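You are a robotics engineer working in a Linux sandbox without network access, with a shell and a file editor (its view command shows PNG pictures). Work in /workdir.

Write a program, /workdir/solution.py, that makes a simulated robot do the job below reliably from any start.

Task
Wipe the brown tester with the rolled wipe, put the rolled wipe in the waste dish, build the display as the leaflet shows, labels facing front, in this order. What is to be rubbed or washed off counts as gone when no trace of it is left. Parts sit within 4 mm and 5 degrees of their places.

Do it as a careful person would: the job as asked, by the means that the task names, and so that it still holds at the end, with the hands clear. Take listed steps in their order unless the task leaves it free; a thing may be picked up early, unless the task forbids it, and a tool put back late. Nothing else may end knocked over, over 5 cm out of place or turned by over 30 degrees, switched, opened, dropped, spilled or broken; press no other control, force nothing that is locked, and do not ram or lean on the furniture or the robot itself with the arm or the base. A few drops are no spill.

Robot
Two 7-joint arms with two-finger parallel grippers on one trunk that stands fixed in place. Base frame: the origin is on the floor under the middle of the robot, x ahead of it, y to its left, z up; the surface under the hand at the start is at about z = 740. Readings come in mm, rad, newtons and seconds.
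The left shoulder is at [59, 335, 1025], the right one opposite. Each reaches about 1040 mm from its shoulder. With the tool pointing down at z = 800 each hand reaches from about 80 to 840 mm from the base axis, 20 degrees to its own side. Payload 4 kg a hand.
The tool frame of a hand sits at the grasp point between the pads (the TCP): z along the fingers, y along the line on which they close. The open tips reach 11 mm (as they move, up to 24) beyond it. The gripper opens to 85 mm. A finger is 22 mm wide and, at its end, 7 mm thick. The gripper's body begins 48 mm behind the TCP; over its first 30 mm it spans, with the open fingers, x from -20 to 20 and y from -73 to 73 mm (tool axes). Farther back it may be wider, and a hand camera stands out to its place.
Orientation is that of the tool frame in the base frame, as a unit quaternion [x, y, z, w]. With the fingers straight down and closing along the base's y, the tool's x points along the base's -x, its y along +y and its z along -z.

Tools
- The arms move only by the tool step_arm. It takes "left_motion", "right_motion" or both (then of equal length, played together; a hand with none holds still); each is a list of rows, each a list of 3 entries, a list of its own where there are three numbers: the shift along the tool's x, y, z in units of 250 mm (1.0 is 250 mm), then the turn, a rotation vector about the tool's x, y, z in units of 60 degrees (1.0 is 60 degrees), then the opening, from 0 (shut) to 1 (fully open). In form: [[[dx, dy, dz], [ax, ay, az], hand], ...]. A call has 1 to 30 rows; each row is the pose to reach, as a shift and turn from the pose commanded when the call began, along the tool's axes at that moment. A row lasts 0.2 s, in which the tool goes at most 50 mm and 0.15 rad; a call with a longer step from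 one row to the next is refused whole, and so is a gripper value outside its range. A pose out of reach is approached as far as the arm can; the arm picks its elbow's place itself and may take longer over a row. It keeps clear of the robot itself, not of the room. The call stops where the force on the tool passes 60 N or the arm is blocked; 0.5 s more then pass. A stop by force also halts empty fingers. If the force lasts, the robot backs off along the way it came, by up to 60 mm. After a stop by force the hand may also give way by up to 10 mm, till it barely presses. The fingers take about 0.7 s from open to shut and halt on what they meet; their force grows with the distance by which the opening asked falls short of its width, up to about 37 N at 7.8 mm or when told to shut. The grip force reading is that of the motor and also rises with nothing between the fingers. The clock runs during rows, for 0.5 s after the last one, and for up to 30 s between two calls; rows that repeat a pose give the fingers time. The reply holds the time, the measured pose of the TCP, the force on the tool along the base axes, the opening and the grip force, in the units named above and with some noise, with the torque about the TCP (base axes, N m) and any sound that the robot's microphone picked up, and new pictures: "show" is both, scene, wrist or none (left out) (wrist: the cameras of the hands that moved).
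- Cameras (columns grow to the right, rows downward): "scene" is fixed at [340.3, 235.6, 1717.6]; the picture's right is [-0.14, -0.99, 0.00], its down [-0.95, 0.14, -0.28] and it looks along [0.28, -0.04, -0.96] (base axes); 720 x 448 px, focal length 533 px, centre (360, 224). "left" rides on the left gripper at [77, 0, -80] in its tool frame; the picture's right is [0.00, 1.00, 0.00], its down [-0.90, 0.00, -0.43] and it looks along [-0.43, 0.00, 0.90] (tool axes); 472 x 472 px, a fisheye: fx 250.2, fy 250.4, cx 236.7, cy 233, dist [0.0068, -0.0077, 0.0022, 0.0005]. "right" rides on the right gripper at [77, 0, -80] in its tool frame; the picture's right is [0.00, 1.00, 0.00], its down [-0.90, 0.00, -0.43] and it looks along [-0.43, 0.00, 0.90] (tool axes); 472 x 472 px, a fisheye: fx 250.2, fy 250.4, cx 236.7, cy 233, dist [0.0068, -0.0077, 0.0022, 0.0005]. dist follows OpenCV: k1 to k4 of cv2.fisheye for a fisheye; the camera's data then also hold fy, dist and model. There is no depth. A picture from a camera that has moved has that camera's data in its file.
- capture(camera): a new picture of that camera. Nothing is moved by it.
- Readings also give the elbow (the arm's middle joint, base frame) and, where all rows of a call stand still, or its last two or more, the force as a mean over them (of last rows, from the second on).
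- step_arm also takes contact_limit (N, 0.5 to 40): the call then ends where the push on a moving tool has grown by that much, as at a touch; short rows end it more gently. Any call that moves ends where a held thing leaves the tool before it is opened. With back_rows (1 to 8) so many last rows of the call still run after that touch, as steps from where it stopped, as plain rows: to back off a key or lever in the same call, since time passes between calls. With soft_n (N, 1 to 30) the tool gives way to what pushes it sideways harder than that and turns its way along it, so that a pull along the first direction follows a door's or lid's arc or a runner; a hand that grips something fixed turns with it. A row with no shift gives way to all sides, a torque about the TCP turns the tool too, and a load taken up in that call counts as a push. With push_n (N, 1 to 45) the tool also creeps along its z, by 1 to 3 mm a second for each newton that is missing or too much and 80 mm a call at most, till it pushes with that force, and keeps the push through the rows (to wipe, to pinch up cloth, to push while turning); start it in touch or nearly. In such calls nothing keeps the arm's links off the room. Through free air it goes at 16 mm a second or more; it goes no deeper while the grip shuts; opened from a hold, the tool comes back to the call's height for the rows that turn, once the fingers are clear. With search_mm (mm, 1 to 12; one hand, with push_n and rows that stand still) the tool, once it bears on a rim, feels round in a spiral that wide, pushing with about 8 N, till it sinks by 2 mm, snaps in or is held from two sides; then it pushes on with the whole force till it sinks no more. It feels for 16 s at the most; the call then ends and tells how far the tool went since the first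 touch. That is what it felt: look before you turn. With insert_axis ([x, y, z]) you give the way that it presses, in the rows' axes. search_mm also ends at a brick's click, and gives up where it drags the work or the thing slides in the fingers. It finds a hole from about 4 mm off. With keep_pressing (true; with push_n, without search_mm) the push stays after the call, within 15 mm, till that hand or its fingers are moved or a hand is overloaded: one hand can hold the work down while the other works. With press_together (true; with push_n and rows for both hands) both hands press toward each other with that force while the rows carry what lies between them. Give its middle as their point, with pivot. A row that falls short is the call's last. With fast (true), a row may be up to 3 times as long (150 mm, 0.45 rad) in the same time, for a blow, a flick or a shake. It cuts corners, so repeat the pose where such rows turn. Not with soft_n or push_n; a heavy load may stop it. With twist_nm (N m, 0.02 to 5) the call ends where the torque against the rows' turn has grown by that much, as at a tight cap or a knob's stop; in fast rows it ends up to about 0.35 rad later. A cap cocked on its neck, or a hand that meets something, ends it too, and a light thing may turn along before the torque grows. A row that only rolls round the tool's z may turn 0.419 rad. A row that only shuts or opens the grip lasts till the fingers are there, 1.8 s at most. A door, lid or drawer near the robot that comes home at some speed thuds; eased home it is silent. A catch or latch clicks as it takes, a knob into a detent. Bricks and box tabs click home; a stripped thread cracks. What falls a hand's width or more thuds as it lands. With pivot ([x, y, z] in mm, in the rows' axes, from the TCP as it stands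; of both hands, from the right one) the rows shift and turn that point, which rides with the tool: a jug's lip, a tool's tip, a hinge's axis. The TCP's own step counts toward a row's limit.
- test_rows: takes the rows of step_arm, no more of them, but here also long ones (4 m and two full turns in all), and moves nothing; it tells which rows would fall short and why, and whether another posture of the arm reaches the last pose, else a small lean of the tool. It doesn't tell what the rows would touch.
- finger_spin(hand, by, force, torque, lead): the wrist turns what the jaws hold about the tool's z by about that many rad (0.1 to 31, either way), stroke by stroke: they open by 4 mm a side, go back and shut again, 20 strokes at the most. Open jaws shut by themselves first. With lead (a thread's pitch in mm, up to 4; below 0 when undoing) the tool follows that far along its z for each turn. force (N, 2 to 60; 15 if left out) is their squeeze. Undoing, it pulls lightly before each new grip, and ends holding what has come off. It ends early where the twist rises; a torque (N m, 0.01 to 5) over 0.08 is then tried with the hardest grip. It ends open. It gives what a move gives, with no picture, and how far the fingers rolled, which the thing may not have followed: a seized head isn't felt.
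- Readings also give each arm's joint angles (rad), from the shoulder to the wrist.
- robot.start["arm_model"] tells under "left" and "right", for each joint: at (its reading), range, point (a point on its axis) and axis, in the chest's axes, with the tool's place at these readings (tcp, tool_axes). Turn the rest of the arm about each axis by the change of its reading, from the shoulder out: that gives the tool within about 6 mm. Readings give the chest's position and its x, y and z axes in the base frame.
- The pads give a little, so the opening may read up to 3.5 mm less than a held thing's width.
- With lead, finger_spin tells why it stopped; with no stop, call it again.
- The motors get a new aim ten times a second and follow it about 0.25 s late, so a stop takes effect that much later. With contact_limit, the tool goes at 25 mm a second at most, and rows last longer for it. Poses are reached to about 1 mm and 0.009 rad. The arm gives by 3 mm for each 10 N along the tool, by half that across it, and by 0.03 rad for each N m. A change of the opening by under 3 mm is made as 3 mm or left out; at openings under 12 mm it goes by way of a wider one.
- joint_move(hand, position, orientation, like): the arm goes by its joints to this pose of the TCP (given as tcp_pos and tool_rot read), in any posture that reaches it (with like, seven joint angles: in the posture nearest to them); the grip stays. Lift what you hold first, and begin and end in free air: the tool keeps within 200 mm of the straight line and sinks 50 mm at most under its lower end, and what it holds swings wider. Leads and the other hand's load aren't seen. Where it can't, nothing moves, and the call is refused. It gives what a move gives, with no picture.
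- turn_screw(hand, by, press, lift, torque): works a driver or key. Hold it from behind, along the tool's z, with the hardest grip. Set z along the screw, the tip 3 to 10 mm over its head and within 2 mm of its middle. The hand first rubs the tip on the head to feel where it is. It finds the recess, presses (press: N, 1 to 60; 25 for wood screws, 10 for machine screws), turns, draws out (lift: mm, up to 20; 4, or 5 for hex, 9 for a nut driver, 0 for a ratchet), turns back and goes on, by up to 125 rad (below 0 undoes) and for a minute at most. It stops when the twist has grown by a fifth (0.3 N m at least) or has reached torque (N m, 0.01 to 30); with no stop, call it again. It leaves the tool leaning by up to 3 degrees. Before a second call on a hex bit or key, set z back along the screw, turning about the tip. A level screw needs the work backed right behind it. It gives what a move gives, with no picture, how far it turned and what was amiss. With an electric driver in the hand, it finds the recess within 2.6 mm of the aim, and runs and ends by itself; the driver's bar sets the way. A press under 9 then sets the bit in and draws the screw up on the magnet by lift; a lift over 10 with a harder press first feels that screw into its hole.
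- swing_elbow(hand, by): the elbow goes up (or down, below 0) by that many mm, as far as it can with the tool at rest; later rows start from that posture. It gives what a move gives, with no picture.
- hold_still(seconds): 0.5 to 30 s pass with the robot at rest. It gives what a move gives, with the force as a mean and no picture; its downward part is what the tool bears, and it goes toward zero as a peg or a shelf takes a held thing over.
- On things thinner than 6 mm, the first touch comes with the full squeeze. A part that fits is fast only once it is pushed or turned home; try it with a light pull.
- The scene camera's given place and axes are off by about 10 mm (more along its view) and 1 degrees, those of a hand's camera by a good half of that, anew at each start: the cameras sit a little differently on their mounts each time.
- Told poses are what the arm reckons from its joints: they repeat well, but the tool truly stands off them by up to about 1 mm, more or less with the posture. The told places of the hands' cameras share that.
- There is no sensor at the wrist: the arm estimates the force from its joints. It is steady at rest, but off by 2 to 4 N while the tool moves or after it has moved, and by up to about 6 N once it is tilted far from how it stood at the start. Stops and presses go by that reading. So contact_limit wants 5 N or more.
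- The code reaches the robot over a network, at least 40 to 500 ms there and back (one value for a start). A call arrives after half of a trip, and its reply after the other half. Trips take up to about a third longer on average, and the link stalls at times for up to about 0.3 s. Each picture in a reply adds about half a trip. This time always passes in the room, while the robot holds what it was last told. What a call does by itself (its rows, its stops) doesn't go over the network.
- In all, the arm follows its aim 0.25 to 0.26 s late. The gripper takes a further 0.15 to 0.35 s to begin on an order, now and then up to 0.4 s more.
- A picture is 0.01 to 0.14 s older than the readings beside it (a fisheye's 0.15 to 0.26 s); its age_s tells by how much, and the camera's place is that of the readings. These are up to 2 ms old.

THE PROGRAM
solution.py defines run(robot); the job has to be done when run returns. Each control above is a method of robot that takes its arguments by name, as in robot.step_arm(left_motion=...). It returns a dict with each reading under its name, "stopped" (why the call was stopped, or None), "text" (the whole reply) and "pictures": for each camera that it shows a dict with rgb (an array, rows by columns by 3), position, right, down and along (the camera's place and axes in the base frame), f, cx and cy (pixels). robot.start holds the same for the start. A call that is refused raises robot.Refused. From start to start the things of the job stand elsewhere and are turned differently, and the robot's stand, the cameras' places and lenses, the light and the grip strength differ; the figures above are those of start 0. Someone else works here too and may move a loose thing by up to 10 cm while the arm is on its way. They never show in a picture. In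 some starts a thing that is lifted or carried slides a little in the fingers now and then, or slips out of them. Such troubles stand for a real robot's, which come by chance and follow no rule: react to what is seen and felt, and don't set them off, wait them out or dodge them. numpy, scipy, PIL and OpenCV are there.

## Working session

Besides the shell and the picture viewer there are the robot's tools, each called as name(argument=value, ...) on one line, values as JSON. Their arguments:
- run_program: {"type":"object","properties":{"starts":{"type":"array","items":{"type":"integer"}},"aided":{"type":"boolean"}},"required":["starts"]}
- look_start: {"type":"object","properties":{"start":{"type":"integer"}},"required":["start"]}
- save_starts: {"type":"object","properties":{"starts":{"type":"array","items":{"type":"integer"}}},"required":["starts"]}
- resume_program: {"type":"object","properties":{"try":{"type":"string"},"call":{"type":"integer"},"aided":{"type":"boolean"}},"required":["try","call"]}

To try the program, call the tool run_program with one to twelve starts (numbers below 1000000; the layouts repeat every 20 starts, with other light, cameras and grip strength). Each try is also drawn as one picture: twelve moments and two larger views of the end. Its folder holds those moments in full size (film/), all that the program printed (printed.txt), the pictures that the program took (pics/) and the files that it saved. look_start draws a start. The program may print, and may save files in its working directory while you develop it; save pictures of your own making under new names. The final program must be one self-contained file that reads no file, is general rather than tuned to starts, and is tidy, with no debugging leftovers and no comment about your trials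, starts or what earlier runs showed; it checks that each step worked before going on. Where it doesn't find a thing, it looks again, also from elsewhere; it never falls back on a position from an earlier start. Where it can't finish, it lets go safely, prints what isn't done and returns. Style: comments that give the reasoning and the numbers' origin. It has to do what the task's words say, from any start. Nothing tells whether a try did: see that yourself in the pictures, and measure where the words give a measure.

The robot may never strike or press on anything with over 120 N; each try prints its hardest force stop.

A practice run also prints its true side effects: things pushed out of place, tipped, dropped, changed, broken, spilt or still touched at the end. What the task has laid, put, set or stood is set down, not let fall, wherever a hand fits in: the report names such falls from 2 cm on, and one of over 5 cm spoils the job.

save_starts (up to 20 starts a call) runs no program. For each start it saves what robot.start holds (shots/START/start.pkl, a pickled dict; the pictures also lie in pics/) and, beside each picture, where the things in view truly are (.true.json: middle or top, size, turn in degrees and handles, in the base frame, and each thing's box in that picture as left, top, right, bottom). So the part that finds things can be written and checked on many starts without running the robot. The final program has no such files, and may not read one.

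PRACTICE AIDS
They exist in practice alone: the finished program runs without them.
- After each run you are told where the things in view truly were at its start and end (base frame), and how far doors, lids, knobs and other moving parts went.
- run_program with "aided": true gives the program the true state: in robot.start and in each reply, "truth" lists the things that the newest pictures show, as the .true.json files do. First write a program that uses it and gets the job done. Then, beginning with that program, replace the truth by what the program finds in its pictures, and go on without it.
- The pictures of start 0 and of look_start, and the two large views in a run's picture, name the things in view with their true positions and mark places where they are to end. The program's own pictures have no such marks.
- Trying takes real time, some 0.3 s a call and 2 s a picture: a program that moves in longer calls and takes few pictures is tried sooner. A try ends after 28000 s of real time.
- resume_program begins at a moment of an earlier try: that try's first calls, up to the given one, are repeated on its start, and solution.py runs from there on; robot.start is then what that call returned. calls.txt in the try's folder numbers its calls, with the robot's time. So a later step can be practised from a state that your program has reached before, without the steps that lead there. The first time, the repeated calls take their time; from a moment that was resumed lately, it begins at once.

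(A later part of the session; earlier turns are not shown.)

```bash
cd /workdir && cat src/d_motion.py src/e_finder.py
```

```text
# ---------------------------------------------------------------------------
# Motion. Link lengths, shoulders and joint limits are those of arm_model.
# ---------------------------------------------------------------------------

UPPER_ARM, FOREARM, HAND_LENGTH = 420.8, 314.4, 309.5
FULL_STRETCH = UPPER_ARM + FOREARM - 6
JOINT_LIMITS = np.array([3.054, 2.199, 3.054, 2.53, 3.054, 2.042, 3.054])
CAMERA_AT = np.array([77.0, 0, -80])
DOWN = np.diag([1.0, -1, -1])  # fingers down, camera on the +x side
# The table, the leaflet, which leans away from x = 835 on, and the robot's own chest.
ROOM = [box((460, 1300), 1000, (0, TABLE)), box((830, 900), 1000, (0, 790)), box((890, 1300), 1000, (0, 950)),
        box(100, 400, (0, 1100))]


class Trouble(Exception):
    """A step went wrong in a way that another try may mend."""


class NoWay(Trouble):
    """No free way leads to a pose."""


class Moved(Trouble):
    """A thing is not where it was."""

    def __init__(self, thing):
        super().__init__(f"the {thing.name} is not where it was")
        self.thing = thing


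class Dropped(Moved):
    """A thing has slipped out of the fingers."""


class Thing:
    """Something on the table. `spread` is how freely it stands (see Fit)."""

    def __init__(self, name, shape, pose, spread, views=()):
        self.name, self.shape, self.pose, self.spread = name, shape, pose, spread
        self.views = list(views)  # the pictures that show it where it now is
        self.least_support = 0.32  # one close picture gives 0.4 to 0.8 on the thing, under 0.3 beside it
        self.facing = 0  # for a tester: the evidence that its label is on its -y side


class Arm:
    """One arm. All poses are in a frame common to both: as told, plus `bias`."""

    def __init__(self, name, readings):
        self.name, self.side = name, 1 if name == "left" else -1
        self.shoulder = np.array([60, 335.4 * self.side, 1024.7])
        self.bias = np.zeros(3)
        self.load = self.hold = self.grip = None  # the thing in the fingers, its pose in tool axes, the grip
        self.read(readings)
        self.aim, self.opening = self.pose, 85

    def read(self, reply):
        def own(reading):
            return np.array(reply[f"{self.name}_{reading}"], float)

        self.pose = Pose(own("tcp_pos") + self.bias, Rotation.from_quat(own("tool_rot")).as_matrix())
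        self.joints, self.elbow, self.gap = own("joint angles"), own("elbow"), float(own("opening"))
        self.force = own("ft_force")
        if self.load:
            self.load.pose = self.pose * self.hold

    def motion(self, offsets):
        """Rows for step_arm, in its units of 250 mm, 60 degrees and the full opening."""
        return {f"{self.name}_motion": [[(d[:3] / 250).tolist(), (d[3:] / np.radians(60)).tolist(),
                                         float(self.opening / 85)] for d in offsets]}

    def solids(self):
        """The hand with the wrist, the forearm and the upper arm."""
        found = [(self.pose, hand_boxes(self.gap) + WRIST_BOXES)]
        for end in (self.pose.at((0, 0, -HAND_LENGTH)), self.shoulder):
            along = Rotation.align_vectors([end - self.elbow], [Z])[0].as_matrix()
            found.append((Pose(self.elbow, along), [box(55, 55, (-50, np.linalg.norm(end - self.elbow) + 45))]))
        return found

    def body(self):
        """The hand and its load, as solids in tool axes."""
        if self.load:
            return [(Pose(), hand_boxes(self.gap) + WRIST_BOXES), (self.hold, self.load.shape.boxes)]
        return [(Pose(), hand_boxes(self.opening) + WRIST_BOXES)]

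    def outward(self, point):
        return unit((point - self.shoulder) * FLAT)

    def leaning(self, point, camera_turn, lean):
        """Fingers down at a point, with the wrist leaning back toward the shoulder."""
        outward = self.outward(point)
        return turn(np.cross(outward, Z), lean) @ turn(Z, azimuth(outward) + camera_turn) @ DOWN

    def stretch(self, pose):
        return np.linalg.norm(pose.p - HAND_LENGTH * pose.R[:, 2] - self.shoulder)

    def within_reach(self, pose):
        """The pose, leaned back about its TCP as far as the arm's length asks."""
        for _ in range(30):
            excess = self.stretch(pose) - FULL_STRETCH
            if excess < 0.3:
                break
            pose = pose.turned(turn(unit(np.cross(self.shoulder - pose.p, pose.R[:, 2])), excess / 5.4))
        return pose

    def links(self, poses, swivel=33):
        """The axes of upper arm and forearm for each pose. The robot holds its elbow about 33 degrees outward."""
        reach = np.array([pose.at((0, 0, -HAND_LENGTH)) for pose in poses]) - self.shoulder
        length, ahead = np.linalg.norm(reach, axis=1, keepdims=True), unit(reach)
        up = unit(Z - ahead[:, 2:] * ahead)
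        out = np.cos(np.radians(swivel)) * up + self.side * np.sin(np.radians(swivel)) * np.cross(up, ahead)
        cosine = np.minimum((UPPER_ARM ** 2 - FOREARM ** 2 + length ** 2) / (2 * length * UPPER_ARM), 0.9999)
        upper = cosine * ahead + np.sqrt(1 - cosine ** 2) * out
        fore = unit(reach - UPPER_ARM * upper)
        hinge = unit(np.cross(upper, fore))
        return [np.stack([np.cross(hinge, link), hinge, link], 2) for link in (upper, fore)]

    def postures(self, poses):
        """Joint angles for each pose: shoulder and wrist are both z-y-z Euler joints."""
        def euler(M):
            return [np.arctan2(M[:, 1, 2], M[:, 0, 2]), np.arccos(np.clip(M[:, 2, 2], -1, 1)),
                    np.arctan2(M[:, 2, 1], -M[:, 2, 0])]

        upper, fore = self.links(poses)
        elbow = np.arccos((upper[:, :, 2] * fore[:, :, 2]).sum(1))
        wrist = fore.transpose(0, 2, 1) @ np.array([pose.R for pose in poses]) * (-1, -1, 1)
        angles = np.stack([*euler(upper), elbow, *euler(wrist)], 1)
        return angles * ((-1, 1, 1, 1, 1, 1, 1) if self.side > 0 else (1, 1, -1, 1, -1, 1, -1))

    def strain(self, poses, onward=False):
        """0 for an easy pose, growing toward the joints' ends, infinite beyond them.

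        With `onward` the poses are a way that starts from the joints as they stand.
        """
        angles = self.postures(poses)
        if onward:
            angles = np.unwrap(np.vstack([self.joints, angles]), axis=0)[1:]
        room = np.column_stack([JOINT_LIMITS[3:] - np.abs(angles[:, 3:]), np.abs(angles[:, 5])])
        stretch = np.array([self.stretch(pose) for pose in poses])
        cost = (np.maximum(1 - room / (0.4, 0.8, 0.3, 0.9, 0.7), 0) ** 2).sum(1)
        cost += np.maximum(1 - (FULL_STRETCH - stretch) / 30, 0) ** 2
        return np.where((room > (0.05, 0.2, 0.05, 0.2, 0.15)).all(1) & (stretch < FULL_STRETCH + 0.5), cost, np.inf)


def straight(start, end, step=25, angle=0.14):
    """Rows from one pose to another; a row may go 50 mm and 0.15 rad at most."""
    d = start.offset(end)
    count = int(max(np.linalg.norm(d[:3]) / step, np.linalg.norm(d[3:]) / angle)) + 1
    return [start.toward(end, (k + 1) / count) for k in range(count)]


def chain(poses, step=25):
    return [row for a, b in zip(poses, poses[1:]) for row in straight(a, b, step)]


def lean_and_yaw(R):
    """Splits an orientation into the lean from straight down and the turn about the fingers."""
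    lean = unit(np.cross(R[:, 2], Z)) * np.arccos(np.clip(-R[2, 2], -1, 1))
    return lean, azimuth((spin(lean).T @ R)[:, 0])


def righting(pose, about):
    """Rows that turn a leaning tool about a point until its fingers are down."""
    return chain([pose.turned(spin(-lean_and_yaw(pose.R)[0] * k), about) for k in np.linspace(0, 1, 5)])


def routes(arm, start, goal):
    """Ways from start to goal, easiest first: up, across (perhaps along a lane near the robot), down.

    A load is carried low, and over the table.
    """
    (lean_a, yaw_a), (lean_b, yaw_b) = lean_and_yaw(start.R), lean_and_yaw(goal.R)
    # The last joint can't pass the place where the camera faces the shoulder.
    roll = np.degrees(arm.joints[6] - arm.postures([goal])[0, 6]) * arm.side
    sweep = roll + wrap(yaw_b - yaw_a - roll)
    turning_rows = (abs(sweep) + np.degrees(np.linalg.norm(lean_b - lean_a))) / 7.5
    (xa, ya, za), (xb, yb, zb) = start.p, goal.p
    lanes = itertools.product((585, 540) if arm.load else (585, 500, 420),
                              ((ya, yb), ((ya + yb) / 2, yb), (ya, (ya + yb) / 2)))
    tracks = [[(xa, ya), (xb, yb)]] + [[(xa, ya), (x, y1), (x, y2), (xb, yb)] for x, (y1, y2) in lanes]
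    plans = [np.array([start.p, goal.p])] + [np.insert(track, 2, max(za, zb) + rise, axis=1)
                                             for rise in (0, 25, 50, 80, 115, 155, 200) for track in tracks]

    def marks(points):
        return np.r_[0, np.cumsum(np.linalg.norm(np.diff(points, axis=0), axis=1) + 1e-6)]

    for plan in sorted(plans, key=lambda plan: marks([start.p, *plan, goal.p])[-1] + 3 * bool(arm.load) * plan[:, 2].max()):
        along = marks(plan)
        shares = np.linspace(0, 1, int(max(along[-1] / 25, turning_rows)) + 2)
        points = np.transpose([np.interp(shares * along[-1], along, column) for column in plan.T])
        across = [Pose(point, spin(lean_a + (lean_b - lean_a) * k) @ turn(Z, yaw_a + sweep * k) @ DOWN)
                  for point, k in zip(points, shares)]
        rows = [start, *straight(start, across[0]), *across[1:], *straight(across[-1], goal)]
        yield chain([arm.within_reach(row) for row in rows], 45)


class Mover:
    """Moves the arms among the things that are known so far."""

    def __init__(self, robot):
        self.robot = robot
        self.left, self.right = self.arms = Arm("left", robot.start), Arm("right", robot.start)
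        self.things, self.room = {}, ROOM

    def other(self, arm):
        return self.right if arm is self.left else self.left

    def solids(self, arm=None, skip=()):
        """The things, and the arm other than `arm`, as solids."""
        found = [(thing.pose, thing.shape.boxes) for thing in self.things.values() if thing not in skip]
        return found + self.other(arm).solids() if arm else found

    def gaps(self, arm, poses):
        return clearance(poses, arm.body(), [(Pose(), self.room), *self.solids(arm, [arm.load])])

    def call(self, control, **arguments):
        reply = getattr(self.robot, control)(**arguments)
        for arm in self.arms:
            arm.read(reply)
        for arm in self.arms:
            if arm.load and arm.gap < arm.grip.width / 2:
                thing, arm.load = arm.load, None
                for each in self.arms:
                    each.aim = each.pose
                raise Dropped(thing)
        return reply

    def play(self, paths, **options):
        """Plays rows of poses, one list for each arm. Returns whether a touch ended them."""
        count = max(map(len, paths.values()))
        paths = {arm: path + path[-1:] * (count - len(path)) for arm, path in paths.items()}
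        done = 0
        while done < count:
            offsets = {arm: np.array([arm.aim.offset(row) for row in path[done:done + 30]])
                       for arm, path in paths.items()}
            # A call's turn is kept under half a circle, where a rotation vector would flip.
            size = min(np.cumprod(np.linalg.norm(d[:, 3:], axis=1) < 2.9).sum() for d in offsets.values())
            motions = {key: rows for arm in paths for key, rows in arm.motion(offsets[arm][:size]).items()}
            reply = self.call("step_arm", **motions, **options)
            done += size
            short = [arm for arm, path in paths.items()
                     if (np.abs(path[done - 1].offset(arm.pose)) > (8, 8, 8, 0.1, 0.1, 0.1)).any()]
            for arm, path in paths.items():
                arm.aim = arm.pose if reply["stopped"] or arm in short else path[done - 1]
            if reply["stopped"]:
                if "as was asked" in reply["stopped"]:
                    return True
                if "left the tool" in reply["stopped"]:
                    self.call("hold_still", seconds=1.5)  # the fingers shut, which tells who lost the thing
                raise Trouble(reply["stopped"])
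            if short:
                raise NoWay(f"the {short[0].name} arm fell short of its aim")
        return False

    def move(self, arm, pose, step=25, **options):
        return self.play({arm: straight(arm.aim, pose, step) + [pose]}, **options)

    def set_opening(self, arm, opening):
        arm.opening = opening
        self.play({arm: [arm.aim]})

    def settle(self, arm, pose, step=25):
        """Goes to a pose and works off most of the mm or so by which the arm misses it."""
        for _ in range(3):
            self.move(arm, pose, step)
            if np.linalg.norm(arm.pose.at([0, 0, 60]) - pose.at([0, 0, 60])) < 0.6:
                break
            arm.aim = arm.aim.toward(arm.pose, 0.6)

    def lift(self, arm, rise, step=15):
        self.play({arm: chain([arm.aim] + [arm.within_reach(row) for row in straight(arm.aim, arm.aim + rise * Z, step)])})

    def route(self, arm, goal):
        """The easiest way that keeps 25 mm from everything, or else the roomiest.

        Near its two ends a way may be as tight as they are.
        """
        ends = self.gaps(arm, [arm.aim, goal])
        best, least = None, np.inf
        for rank, rows in enumerate(routes(arm, arm.aim, goal)):
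            if least < 0.1 + 0.005 * rank:
                break
            strain = arm.strain(rows, onward=True)
            strain = strain[np.isfinite(strain).argmax():]
            if np.isinf(strain).any():
                continue
            from_ends = np.linalg.norm([[row.p - end.p for end in (arm.aim, goal)] for row in rows], axis=2)
            wanted = np.minimum((ends + 0.12 * from_ends).min(1), 25)
            lack = (np.maximum(wanted - self.gaps(arm, rows), 0) / np.maximum(wanted, 4)).max()
            cost = lack + 0.25 * (strain.max() - strain[[0, -1]].max()) + 0.005 * rank
            if lack < 0.5 and cost < least:
                best, least = rows, cost
        if best is None:
            raise NoWay(f"the {arm.name} arm has no free way to {goal.p.round()}")
        return best

    def travel(self, arm, goal):
        if (np.abs(arm.aim.offset(goal)) < (4, 4, 4, 0.05, 0.05, 0.05)).all():
            self.move(arm, goal)
            return
        if arm.joints[5] < 0:  # `postures` doesn't hold for a wrist that is bent backward
            rows = righting(arm.aim, (arm.load or arm).pose.p)
            if clearance(rows, arm.body(), self.other(arm).solids()).min() < 15:
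                self.park(self.other(arm))
            self.play({arm: rows})
        self.play({arm: self.route(arm, goal) + [goal]})

    def lean_into(self, arm, goal, about):
        """Comes to a pose with the fingers down first, and then leaning about a point.

        With the elbow at its highest the wrist simply bends backward. From any
        other place the elbow would swing far out and end at its joints' limits.
< truncated lines 314-346 >
...27, 0.22, 0.11)}}
# Where the holders and the dish are on the parts' board, as seen from the header.
BOARD = {"first cheek": (CHEEK, -45, -49.5), "second cheek": (CHEEK, 45, -97), "rail": (RAIL, 0, -144.5),
         "dish": (DISH, 30, -198.5)}
# Each label has a patch that differs between front and back (a barcode, a fruit, beans): colour
# channel, heights, angles, heights of a plain band, and the log ratio above which it is the back.
MARKS = {"pink": (1, (74, 78, 82), (-21, -17, 17, 21), (91, 94), 0.45),
         "teal": (0, (79, 81, 83), (-21, -17, 17, 21), (91, 94), 0.45),
         "orange": (2, (55, 58, 61), (-6, 0, 6), (44, 46), -0.35),
         "grey": (1, (66, 68, 70), (-19, -15, 15, 19), (78, 82), 0.33),
         "brown": (2, (38, 40, 42), (-18, 0, 18), (52, 55), -0.16)}


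class Finder(Mover):
    """Looks with the hand cameras: the right one serves the tray, the left one the parts' board."""

    def __init__(self, robot):
        super().__init__(robot)
        self.mounts = {arm.name: Pose() for arm in self.arms}
        self.homes = []  # where the testers stood at first

    def snap(self, arm):
        """A picture is up to 0.26 s old, so it is taken after a row at rest."""
        picture = self.call("step_arm", show="wrist", **arm.motion([np.zeros(6)]))["pictures"][arm.name]
        view = View(arm.name, picture, [(arm.pose, hand_boxes(arm.gap)), *self.other(arm).solids()], self.mounts)
        view.told += arm.bias
        return view

    def look(self, arm, thing, points, bearing, elevation, distance):
        """A picture of some points of a thing, from as near to the given side as the arm gets."""
        middle, solids = points.mean(0), self.solids(arm, [thing, arm.load])
        # The picture is free from 30 degrees before the tool's z (10 with a load) to 25 behind it.
        centre, width = ((8, 0), (8, 25)) if arm.load else ((-8, 0), (18, 25))
        poses, costs = [], []
        for swing, rise in itertools.product((0, 20, -20, 45, -45), (0, 12, 25)):
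            back = turn(Z, bearing + swing) @ turn(Y, -elevation - rise) @ X
            eye = middle + distance * back
            loss = (swing / 40) ** 2 + (rise / 20) ** 2 + 4 * (1 - in_sight(eye, points, solids).mean())
            for share, yaw in itertools.product((0, 0.4, 0.7, 1), range(0, 360, 30)):
                R = turn(unit(np.cross(Z, back)), (90 - elevation - rise) * share) @ turn(Z, yaw) @ DOWN
                pose = arm.within_reach(Pose(eye - R @ CAMERA_AT, R))
                ray = pose.local(middle) - CAMERA_AT
                off = (np.degrees(np.arctan2(ray[:2], ray[2])) - centre) / width
                poses.append(pose)
                costs.append(loss + off @ off + np.linalg.norm(arm.aim.offset(pose)[3:]) / 4)
        costs = np.array(costs) + 5 * arm.strain(poses)
        free = (k for k in np.argsort(costs) if costs[k] < 9 and self.gaps(arm, [poses[k]])[0] > 25)
        for k in itertools.islice(free, 8):
            with contextlib.suppress(NoWay):
                self.travel(arm, poses[k])
                return self.snap(arm)
        raise NoWay(f"the {arm.name} camera can't be brought to see {middle.round()}")

    def look_around(self, arm, thing, point):
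        """Up to three pictures of the surroundings of a point."""
        views = []
        for swing, elevation in ((-65, 55), (0, 65), (65, 55)):
            with contextlib.suppress(NoWay):
                views.append(self.look(arm, thing, point[None], azimuth(-arm.outward(point)) + swing, elevation, 290))
        return views or self.sweep(arm)

    def sweep(self, arm):
        """Six pictures of the arm's own half of the table, from over 100 mm above everything."""
        views, middle = [], 135 + 295 * arm.side
        self.park(self.other(arm))
        for x, y, camera_turn, lean in ((520, 190, 90, 0), (570, 20, 80, 5), (540, -160, 90, 10),
                                        (600, -30, 0, 5), (560, -100, -80, 10), (450, 40, -90, 20)):
            point = np.array([x, middle + y * arm.side, 1000.0])
            self.travel(arm, arm.within_reach(Pose(point, arm.leaning(point, camera_turn * arm.side, lean))))
            views.append(self.snap(arm))
        return views

    def calibrated_sweep(self, arm, base=None):
        """A sweep, and pictures of the base with the hand turned three ways to calibrate the camera."""
        for _ in range(3):
            views = self.sweep(arm)
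            if base is None:
                base = search(BASE, views, (640, 100, TABLE), (150, 300), np.arange(-178, 0, 4), 1, cell=3)[0][0]
            for camera_turn in (-100, 0, 100):
                R = arm.leaning(base.p, camera_turn * arm.side, 20)
                self.travel(arm, arm.within_reach(Pose(base.p - R @ (CAMERA_AT + (-55, 0, 295)), R)))
                views.append(self.snap(arm))
            mount, base, sightings = calibrate(views, base)
            if sightings >= 3:
                self.mounts[arm.name] = mount
                return views, base
            base = None
        raise Trouble("the display's base was not found")

    def confirmed(self, shape, views, guesses, skip=()):
        """Those guesses that fit the pictures and are not inside a known thing, best first."""
        solids, (low, high) = self.solids(skip=skip), shape.boxes[0]
        core = [(Pose((low + high) / 2 * FLAT + (high[2] - 10) * Z), [box(1, 1, 1)])]
        fits = []
        for guess in guesses:
            spread = SLOTTED if isinstance(shape, Plate) else LYING if guess.tilt > 45 else STANDING
            fits.append((Fit(shape, guess, views, spread, solids), spread))
        chosen = []
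        for fit, spread in sorted(fits, key=lambda entry: -entry[0].support):
            if fit.support > FOUND and fit.count > 40 and clearance([fit.pose], core, solids)[0] > 4:
                chosen.append(Thing(None, shape, fit.pose, spread, views))
                solids.append((fit.pose, shape.boxes))
        return chosen

    def guesses(self, shape, views, centre, reach, keep, skip=()):
        radius = np.linalg.norm(shape.level_edges()[0][:, :2], axis=1).max()
        yaws = np.arange(-180, 180 if shape is CHEEK else 0, np.clip(250 / radius, 2, 15))
        return [pose for pose, _ in search(shape, views, centre, reach, yaws, keep, self.solids(skip=skip))]

    def seek(self, shape, views, centre, reach, keep):
        return self.confirmed(shape, views, self.guesses(shape, views, centre, reach, keep))

    def is_called(self, candidate, name, skip=()):
        """Testers of one shape are told apart by their colour."""
        shape, solids = candidate.shape, self.solids(skip=skip)
        if shape not in TINTS:
            return True
        colours = []
        for depths in ((40, 34), (4, 2)):
            seen = [skin_colour(shape, candidate.pose, view, shape.height - np.array(depths), range(0, 360, 20), solids)
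                    for view in candidate.views]
            colours.append(np.average([colour for colour, _ in seen], 0, [weight + 1e-9 for _, weight in seen]) + 1)
        misses = {key: np.linalg.norm(np.log(colours[0] / colours[1]) - tint) for key, tint in TINTS[shape].items()}
        return misses[name] == min(misses.values()) < 0.9

    def enter(self, name, candidates):
        thing = next((candidate for candidate in candidates if self.is_called(candidate, name)), None)
        if not thing:
            raise Trouble(f"the {name} was not found")
        thing.name, self.things[name] = name, thing

    def find_tray_things(self, views):
        centre, reach = (650, self.things["base"].pose.p[1] - 290, TRAY), (190, 260)
        for shape, names in TINTS.items():
            candidates = self.seek(shape, views, centre, reach, 8)
            for name in names:
                self.enter(name, candidates)
        self.enter("wipe", self.seek(WIPE, views, centre, reach, 6))

    def find_board_things(self, views):
        """The parts are packed with their print toward the robot."""
        self.enter("header", self.seek(HEADER, views, (650, self.things["base"].pose.p[1] + 310, TRAY), (190, 260), 3))
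        header = self.things["header"].pose
        for name, (shape, x, y) in BOARD.items():
            place = standing(*header.p, header.yaw) * standing(x, y, 0, 0)
            guesses = [place * standing(0, dy, 0, yaw) for dy in (0, 3, -3) for yaw in (0, 180)[:1 + (shape is CHEEK)]]
            self.enter(name, self.confirmed(shape, views, guesses) or self.seek(shape, views, place.p, (110, 110), 25))

    def survey(self):
        """Calibrates both cameras and finds everything."""
        self.things = {}
        self.room = [*ROOM, box((460, 900), 1000, (0, 900))]  # nothing on the table is taller than 160 mm
        for arm in self.arms:
            with contextlib.suppress(NoWay):
                self.park(arm)
        right_views, right_base = self.calibrated_sweep(self.right)
        left_views, base = self.calibrated_sweep(self.left, right_base)
        # The arms reckon up to 3 mm apart; the left one's frame is made the common one.
        shift = base.p - right_base.p
        self.right.bias += shift
        self.right.aim += shift
        self.right.pose += shift
        for view in right_views:
            view.told += shift
        self.things["base"] = Thing("base", BASE, base, STANDING)
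        for arm, views, find in ((self.left, left_views, self.find_board_things),
                                 (self.right, right_views, self.find_tray_things)):
            known = dict(self.things)
            try:
                find(views)
            except Trouble:
                self.things = known
                find(self.sweep(arm) + self.look_around(arm, None, np.array([650, base.p[1] + 300 * arm.side, 800])))
        self.room = ROOM
        self.homes = [self.things[name].pose.p for name in POCKETS]

    def refit(self, thing, views, spread=None):
        """Whether new pictures show the thing about where it is thought to be; its pose is refined."""
        spread, solids = spread or thing.spread, self.solids(skip=[thing])
        fit = Fit(thing.shape, thing.pose, views, spread, solids)
        if fit.support < thing.least_support or fit.count < 20:
            return False
        if thing.views and np.linalg.norm(fit.pose.p - thing.pose.p) < 4:
            views = thing.views[-9:] + views
            fit = Fit(thing.shape, thing.pose, views, spread, solids, (2, 1.5, 1, 1))
        thing.pose, thing.views = fit.pose, views
        return True

    def nearest_arm(self, thing):
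        """The arm to look with: an empty one, if there is one."""
        return min(self.arms, key=lambda arm: (bool(arm.load), -arm.side * (thing.pose.p[1] - 60)))

    def relocate(self, thing, views, reach, skip):
        """Searches the pictures for a thing near its last place: upright or, for a tester, lying."""
        (x, y, _), shape = thing.pose.p, thing.shape
        guesses = []
        for level in (TRAY, TABLE):
            guesses += self.guesses(shape, views, (x, y, level), (reach, reach), 8, skip)
        if isinstance(shape, Oval):
            lying = Lying(shape)
            for level in (TABLE + 4, TABLE + DECK):
                guesses += [pose * standing(0, 0, 0, yaw) * lying.inner for yaw in (0, 180)
                            for pose in self.guesses(lying, views, (x, y, level), (reach, reach), 5, skip)]
            base = self.things["base"].pose
            guesses += [base * SEATS[name].pose for name in TINTS[shape]]
        for found in self.confirmed(shape, views, guesses, skip):
            if self.is_called(found, thing.name, skip):
                thing.pose, thing.spread, thing.views, thing.facing = found.pose, found.spread, views, 0
                return True
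        return False

    def find_again(self, thing):
        """Looks for a thing that is not where it was, first nearby, then farther out.

        In falling it may have upset testers near it, so those are looked at too.
        """
        arm = self.nearest_arm(thing)
        self.park(self.other(arm))
        arm.opening = arm.opening if arm.load else 85
        views = self.look_around(arm, thing, thing.pose.p * FLAT + (TRAY + 50) * Z)
        near = [each for each in map(self.things.get, POCKETS) if each not in (thing, self.left.load, self.right.load)
                and np.linalg.norm(each.pose.p - thing.pose.p) < 200]
        missing = []
        for each in [thing, *near]:
            fit = Fit(each.shape, each.pose, views, each.spread, self.solids(skip=[thing, each]))
            if fit.support < FOUND and (each is thing or fit.count > 60):
                missing.append(each)
            elif each is thing:
                thing.pose, thing.views = fit.pose, views
                thing.least_support *= 0.8  # a false alarm: in this light its edges are faint
        for reach in (115, 200, 330):
            for each in list(missing):
                if self.relocate(each, views, reach, missing):
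                    missing.remove(each)
            if thing not in missing:
                return
            views = views + self.sweep(arm if reach < 200 else self.other(arm))
        raise Trouble(f"the {thing.name} can't be found")

    def read_label(self, thing, views):
        """Adds the pictures' evidence on which side is the front, and turns the pose to match."""
        channel, heights, angles, plain, limit = MARKS[thing.name]
        for view, side in itertools.product(views, (1, -1)):
            (mark, a), (band, b) = (skin_colour(thing.shape, thing.pose, view, rows, np.add(angles, -90 * side),
                                                self.solids(skip=[thing])) for rows in (heights, plain))
            if min(a, b) > 0.2:
                thing.facing += side * min(a, b) * np.clip((limit - np.log(mark[channel] / band[channel])) / 0.2, -1, 1)
        if thing.facing < 0:
            thing.pose, thing.facing = thing.pose.turned(turn(Z, 180)), -thing.facing

    def settle_label(self, thing):
        """Looks at the tester's wide sides until it is clear which one bears the label."""
        arm = self.nearest_arm(thing)
        for elevation in (35, 50, 25):
            for side in sorted((1, -1), key=lambda side: -side * thing.pose.R[0, 1]):
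                if thing.facing > 0.6:
                    return
                _, heights, angles, plain, _ = MARKS[thing.name]
                patch = thing.shape.surface(np.array([*heights, *plain])[:, None], np.add(angles, -90 * side))
                with contextlib.suppress(NoWay):
                    self.park(self.other(arm))
                    view = self.look(arm, thing, thing.pose.at(patch.reshape(-1, 3)),
                                     azimuth(-side * thing.pose.R[:, 1]), elevation, 200)
                    if not self.refit(thing, [view]):
                        raise Moved(thing)
                    self.read_label(thing, [view])
```

```bash
cd /workdir && cat src/f_job.py
```

```text
# ---------------------------------------------------------------------------
# Picking and placing.
# ---------------------------------------------------------------------------

PINCH = np.array([0, 0, 12.0])  # the middle of the pads, in tool axes
FINGERTIP = np.array([-11, 0, 24.0])  # the corner of the shut fingers that faces away from the camera
EDGE_ON = (0.3, 2, 0.3, 2, 0.1, 2)  # seen from the hand above it, a plate shows only how it stands sideways
STRIP_X = 510  # between the table's edge and the base


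class Grip:
    """The tool's pose in a thing's axes, the width gripped and the opening to come in with."""

    def __init__(self, point, yaw, tilt, width, play, cost=0, on_tool=PINCH):
        R = turn(Z, yaw) @ DOWN @ turn(Y, tilt)
        self.pose, self.width, self.opening = Pose(point - R @ on_tool, R), width, width + play
        self.cost = cost + (tilt / 35) ** 2


def side_grip(shape, yaw, tilt):
    """Across a tester's middle. It leaves the lid free, and can stand a lying tester up."""
    return Grip(68 * Z, yaw, tilt, 2 * shape.halves(72)[0], 20)


def grips_for(shape):
    """Plates are taken by their faces, testers from above, and the wipe by a pinch of its top."""
    tilts = (0, 12, -12, 24, -24, 36, -36)
    if shape is WIPE:
        return [Grip(np.array([x, 0, 7]), yaw, tilt, 3, 35, on_tool=FINGERTIP)
                for x, yaw in ((-10, 0), (10, 180)) for tilt in (30, 42, 54)]
    if isinstance(shape, Plate):
        spots = {CHEEK: [(28, 99)], HEADER: [(x, 97) for x in (0, 25, -25, 50, -50)],
                 RAIL: [(x, 31) for x in (0, 25, -25)]}[shape]
        return [Grip(np.array([x, 0, z]), yaw, tilt, shape.thickness, 9.5, (x / 60) ** 2)
                for x, z in spots for yaw in (0, 180) for tilt in tilts]
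    z = {TALL: 131, SHORT: 95}[shape]  # where the sides are parallel
    width, depth = 2 * np.array(shape.halves(z))
    return ([Grip(z * Z, yaw, tilt, *((width, 16, 0) if yaw % 180 else (depth, 18, 0.3)))
             for yaw in (0, 90, 180, 270) for tilt in tilts]
            + [side_grip(shape, yaw, tilt) for yaw in (90, 270) for tilt in (45, -45, 58, -58)])


class Builder(Finder):
    """Carries things from where they are to where they belong."""

    def __init__(self, robot):
        super().__init__(robot)
        self.doubts = []  # what was done but didn't pass its check

    def insist(self, step, *arguments):
        """Runs a step, and again after whatever went wrong in it has been looked into."""
        trouble = None
        for _ in range(8):
            try:
                if trouble:
                    self.recover(trouble)
                return step(*arguments)
            except (Trouble, self.robot.Refused) as new_trouble:
                trouble = new_trouble
        raise Trouble(str(trouble))

    def recover(self, trouble):
        """Gets the hands out of contact, and finds what has gone missing."""
        if isinstance(trouble, Dropped):
            thing = trouble.thing
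            thing.pose, thing.views = standing(*thing.pose.p[:2], TRAY, thing.pose.yaw), []
        for arm in self.arms:
            if not arm.load and arm.gap < 5:
                self.set_opening(arm, 30)
            gaps = self.gaps(arm, [arm.aim, arm.aim + 40 * Z])
            if gaps[0] < min(gaps[1], 12):
                self.lift(arm, 40)
        if isinstance(trouble, Moved):
            self.find_again(trouble.thing)

    def grip_costs(self, arm, thing, seat, grips):
        """How awkward each grip is with the thing at that seat; infinite where it won't do."""
        tools = [seat.pose * grip.pose for grip in grips]
        hovering = [seat.pose * Pose(seat.hover) * grip.pose for grip in grips]
        costs = np.maximum(arm.strain(tools), arm.strain(hovering)) + [grip.cost / 2 for grip in grips]
        solids = [(Pose(), self.room), *self.solids(skip=[thing, arm.load, self.other(arm).load])]
        for k in np.isfinite(costs).nonzero()[0]:
            hand = [(Pose(), hand_boxes(grips[k].opening) + WRIST_BOXES)]
            gap = clearance([tools[k], tools[k] + 25 * Z], hand, solids, 14).min()
            costs[k] += 3 * (1 - gap / 14) ** 2 if gap > 1.5 else np.inf
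        return costs

    def stops(self, thing):
        """Free places to stand a tester: the strip of table before the base, and the testers' first places."""
        middle = self.things["base"].pose.p[1]
        points = [(STRIP_X, middle + shift, TABLE) for shift in (0, 70, -70)] + self.homes
        poses = [standing(*point, yaw) for point in points for yaw in range(0, 360, 30)]
        gaps = clearance(poses, [(Pose(), thing.shape.boxes)], self.solids(skip=[thing]))
        return [Seat(pose) for pose, gap in zip(poses, gaps) if gap > 10]

    def plan(self, thing, seats):
        """The arm, the grip and the seat for the next carry of a thing toward one of some seats.

        Where no grip serves at both ends, a tester is first stood elsewhere to be gripped anew.
        """
        grips = grips_for(thing.shape)
        arms = [arm for arm in self.arms if not arm.load]

        def costs_at(seat):
            return np.array([self.grip_costs(arm, thing, seat, grips) for arm in arms])

        here, there = costs_at(Seat(thing.pose)), [costs_at(seat) for seat in seats]
        options = [((here + costs).min() + np.linalg.norm(seat.pose.p - thing.pose.p) / 500, here + costs, seat)
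                   for costs, seat in zip(there, seats)]
        if isinstance(thing.shape, Oval) and min(option[0] for option in options) > 4:
            for stop in self.stops(thing):
                between = costs_at(stop)
                options.append(((here + between).min() + (between + np.min(there, 0)).min() + 3, here + between, stop))
        cost, costs, seat = min(options, key=lambda option: option[0])
        if np.isinf(cost):
            raise Trouble(f"no grip takes the {thing.name} to its place")
        arm, grip = np.unravel_index(costs.argmin(), costs.shape)
        return arms[arm], grips[grip], seat

    def grasp(self, arm, thing, grip):
        """Looks from above and again before the fingers shut, in case the thing was moved."""
        arm.opening = grip.opening
        self.travel(arm, arm.within_reach(thing.pose * grip.pose + 60 * Z))
        for lowered in (False, True):
            if lowered and self.move(arm, thing.pose * grip.pose, 20, contact_limit=12):
                raise Moved(thing)
            if isinstance(thing.shape, Plate):
                thing.views = []
            if not self.refit(thing, [self.snap(arm)], EDGE_ON if isinstance(thing.shape, Plate) else None):
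                raise Moved(thing)
        self.settle(arm, thing.pose * grip.pose)
        self.set_opening(arm, 0)
        if not max(grip.width - 4.5, grip.width / 2) < arm.gap < grip.width + 3:  # the pads give by up to 3.5 mm
            self.set_opening(arm, grip.opening)
            raise Moved(thing)
        arm.load, arm.hold, arm.grip = thing, grip.pose.inverse(), grip

    def pick(self, arm, thing, grip, rise=22):
        self.park(self.other(arm))
        self.grasp(arm, thing, grip)
        way = thing.pose.R[:, 2] if isinstance(thing.shape, Plate) else Z  # a plate leans in its holder
        self.move(arm, arm.within_reach(arm.aim + rise * way), rise / 2.5)

    def release(self, arm, opening=None):
        arm.load = None
        self.set_opening(arm, opening or arm.grip.opening)
        self.lift(arm, 60)

    def anchored(self, view):
        """The view, shifted by the mm or so that it takes to agree with the base's known place."""
        base = self.things["base"]
        fit = Fit(BASE, base.pose, [view], (2, 2, 1, 0.2, 0.2, 0.2), self.solids(skip=[base]))
        if fit.count > 80 and fit.support > 0.32:
            view.told = base.pose * fit.pose.inverse() * view.told
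        elif fit.count > 200 and fit.support < base.least_support:
            raise Moved(base)
        return view

    def side_view(self, arm, thing):
        """A plate is seen by its face, a tester from the front; both from a little to the arm's own side."""
        if isinstance(thing.shape, Oval):
            return self.look(arm, thing, thing.pose.at(thing.shape.skin[::6, ::12].reshape(-1, 3)),
                             180 - 45 * arm.side, 30, 270)
        normal = thing.pose.R[:, 1] * -np.sign(thing.pose.R[:, 1] @ (1, -arm.side, 0))
        swing, elevation = (20, 35) if thing.shape is CHEEK else (-20, 22)
        return self.look(arm, thing, thing.pose.at(thing.shape.edges[0]), azimuth(normal) + swing * arm.side, elevation, 260)

    def refit_from_two_sides(self, arm, thing, spread):
        """Refits a thing that is in or under a hand on a picture of each hand, if the other one gets there."""
        views = []
        with contextlib.suppress(NoWay):
            views.append(self.side_view(self.other(arm), thing))
        thing.views = []
        return self.refit(thing, [self.anchored(view) for view in [*views, self.snap(arm)]], spread)

    def slack(self, arm):
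        """The spread of a load's pose: it can slide and turn between the pads."""
        closing = np.abs(arm.hold.R[1])  # in the load's axes
        return (*(4 - 3.3 * closing), *(0.3 + 4 * closing + 2.2 * Z * isinstance(arm.load.shape, Oval)))

    def place(self, arm, seat):
        """Measures how the load sits in the fingers and lowers it into its seat by touch."""
        thing = arm.load

        def tool(shift):
            return seat.pose * Pose(shift) * arm.hold.inverse()

        for x, y in ((0, 0), (0, 0), (0, 1), (0, -1), (1.5, 0), (-1.5, 0), (0, 2), (0, -2)):
            self.travel(arm, arm.within_reach(tool(seat.hover)))
            if not self.refit_from_two_sides(arm, thing, self.slack(arm)):
                thing.least_support *= 0.8
                raise Trouble(f"the {thing.name} is not seen well in the fingers")
            arm.hold = arm.pose.inverse() * thing.pose
            self.settle(arm, tool((x, y, seat.entry + 4)), 10)
            self.move(arm, tool((x, y, -8)), 8, contact_limit=8)
            if thing.pose.p[2] < seat.pose.p[2] + 3.5:
                thing.spread = SLOTTED if isinstance(thing.shape, Plate) else STANDING
                return self.release(arm)
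            self.move(arm, tool((x, y, seat.entry + 4)), 10)
        raise Trouble(f"the {thing.name} won't go in")

    def carry(self, thing, seats):
        """Brings a thing to one of some seats and returns that seat. It is looked at once it stands."""
        for _ in range(3):
            arm = next((arm for arm in self.arms if arm.load is thing), None)
            if not arm:
                arm, grip, seat = self.plan(thing, seats)
                self.pick(arm, thing, grip)
            else:
                choices = seats + (self.stops(thing) if isinstance(thing.shape, Oval) else [])
                seat = min(choices, key=lambda seat: 20 * (seat not in seats)
                           + self.grip_costs(arm, thing, seat, [arm.grip])[0])
            self.place(arm, seat)
            lean = 0.2 if thing.shape is RAIL else 3  # too low for its lean to show; the notches keep it upright
            if not self.refit_from_two_sides(arm, thing, (3, 3, 3, lean, 3, 3) if seat.entry else STANDING):
                raise Moved(thing)
            if seat in seats:
                return seat
        raise Trouble(f"the {thing.name} doesn't get to its place")

    def is_seated(self, thing, share=1):
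        """Whether a part is within that share of the task's 4 mm and 5 degrees of its place."""
        goal, middle = self.things["base"].pose * SEATS[thing.name].pose, np.mean(thing.shape.boxes, (0, 1))
        return (np.linalg.norm(thing.pose.at(middle) - goal.at(middle)) < 4 * share
                and np.degrees(np.linalg.norm(goal.offset(thing.pose)[3:])) < 5 * share)

    def install(self, name):
        """Brings a part to its place in the display, and sets it again if it doesn't sit well."""
        thing, base = self.things[name], self.things["base"]
        for share in (0.85, 1, 1):
            if name in MARKS and thing not in (self.left.load, self.right.load):
                if thing.pose.tilt > 45:
                    self.carry(thing, self.stops(thing))
                self.settle_label(thing)
            self.carry(thing, [SEATS[name].on(base.pose)])
            base.least_support = 0  # from now on the parts hide and shade too much of it to tell that it has moved
            if self.is_seated(thing, share):
                return
        self.doubts.append(f"the {name} may not sit in its place")

    def review(self):
        """A last look at the whole display, from both sides."""
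        parts, views = [self.things[name] for name in SEATS], []
        points = np.array([part.pose.at(np.mean(part.shape.boxes, (0, 1))) for part in parts])
        for arm in self.arms:
            self.park(self.other(arm))
            views += [self.anchored(self.look(arm, None, points, 180 - swing * arm.side, elevation, 300))
                      for swing, elevation in ((50, 35), (15, 50))]
        for part in parts:
            part.views = []
            if not self.refit(part, views, STANDING) or not self.is_seated(part, 1.2):
                self.doubts.append(f"the {part.name} may not sit in its place")

    def let_go(self):
        """Sets down whatever is held and takes the hands away."""
        for arm in self.arms:
            with contextlib.suppress(Trouble, self.robot.Refused):
                if arm.load and isinstance(arm.load.shape, Oval):
                    self.carry(arm.load, self.stops(arm.load))
            with contextlib.suppress(Trouble, self.robot.Refused):
                if arm.load:
                    self.move(arm, arm.aim + (TABLE - arm.load.pose.p[2]) * Z, contact_limit=8)
                    self.release(arm)
        for arm in self.arms:
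            with contextlib.suppress(Trouble, self.robot.Refused):
                self.park(arm)
```

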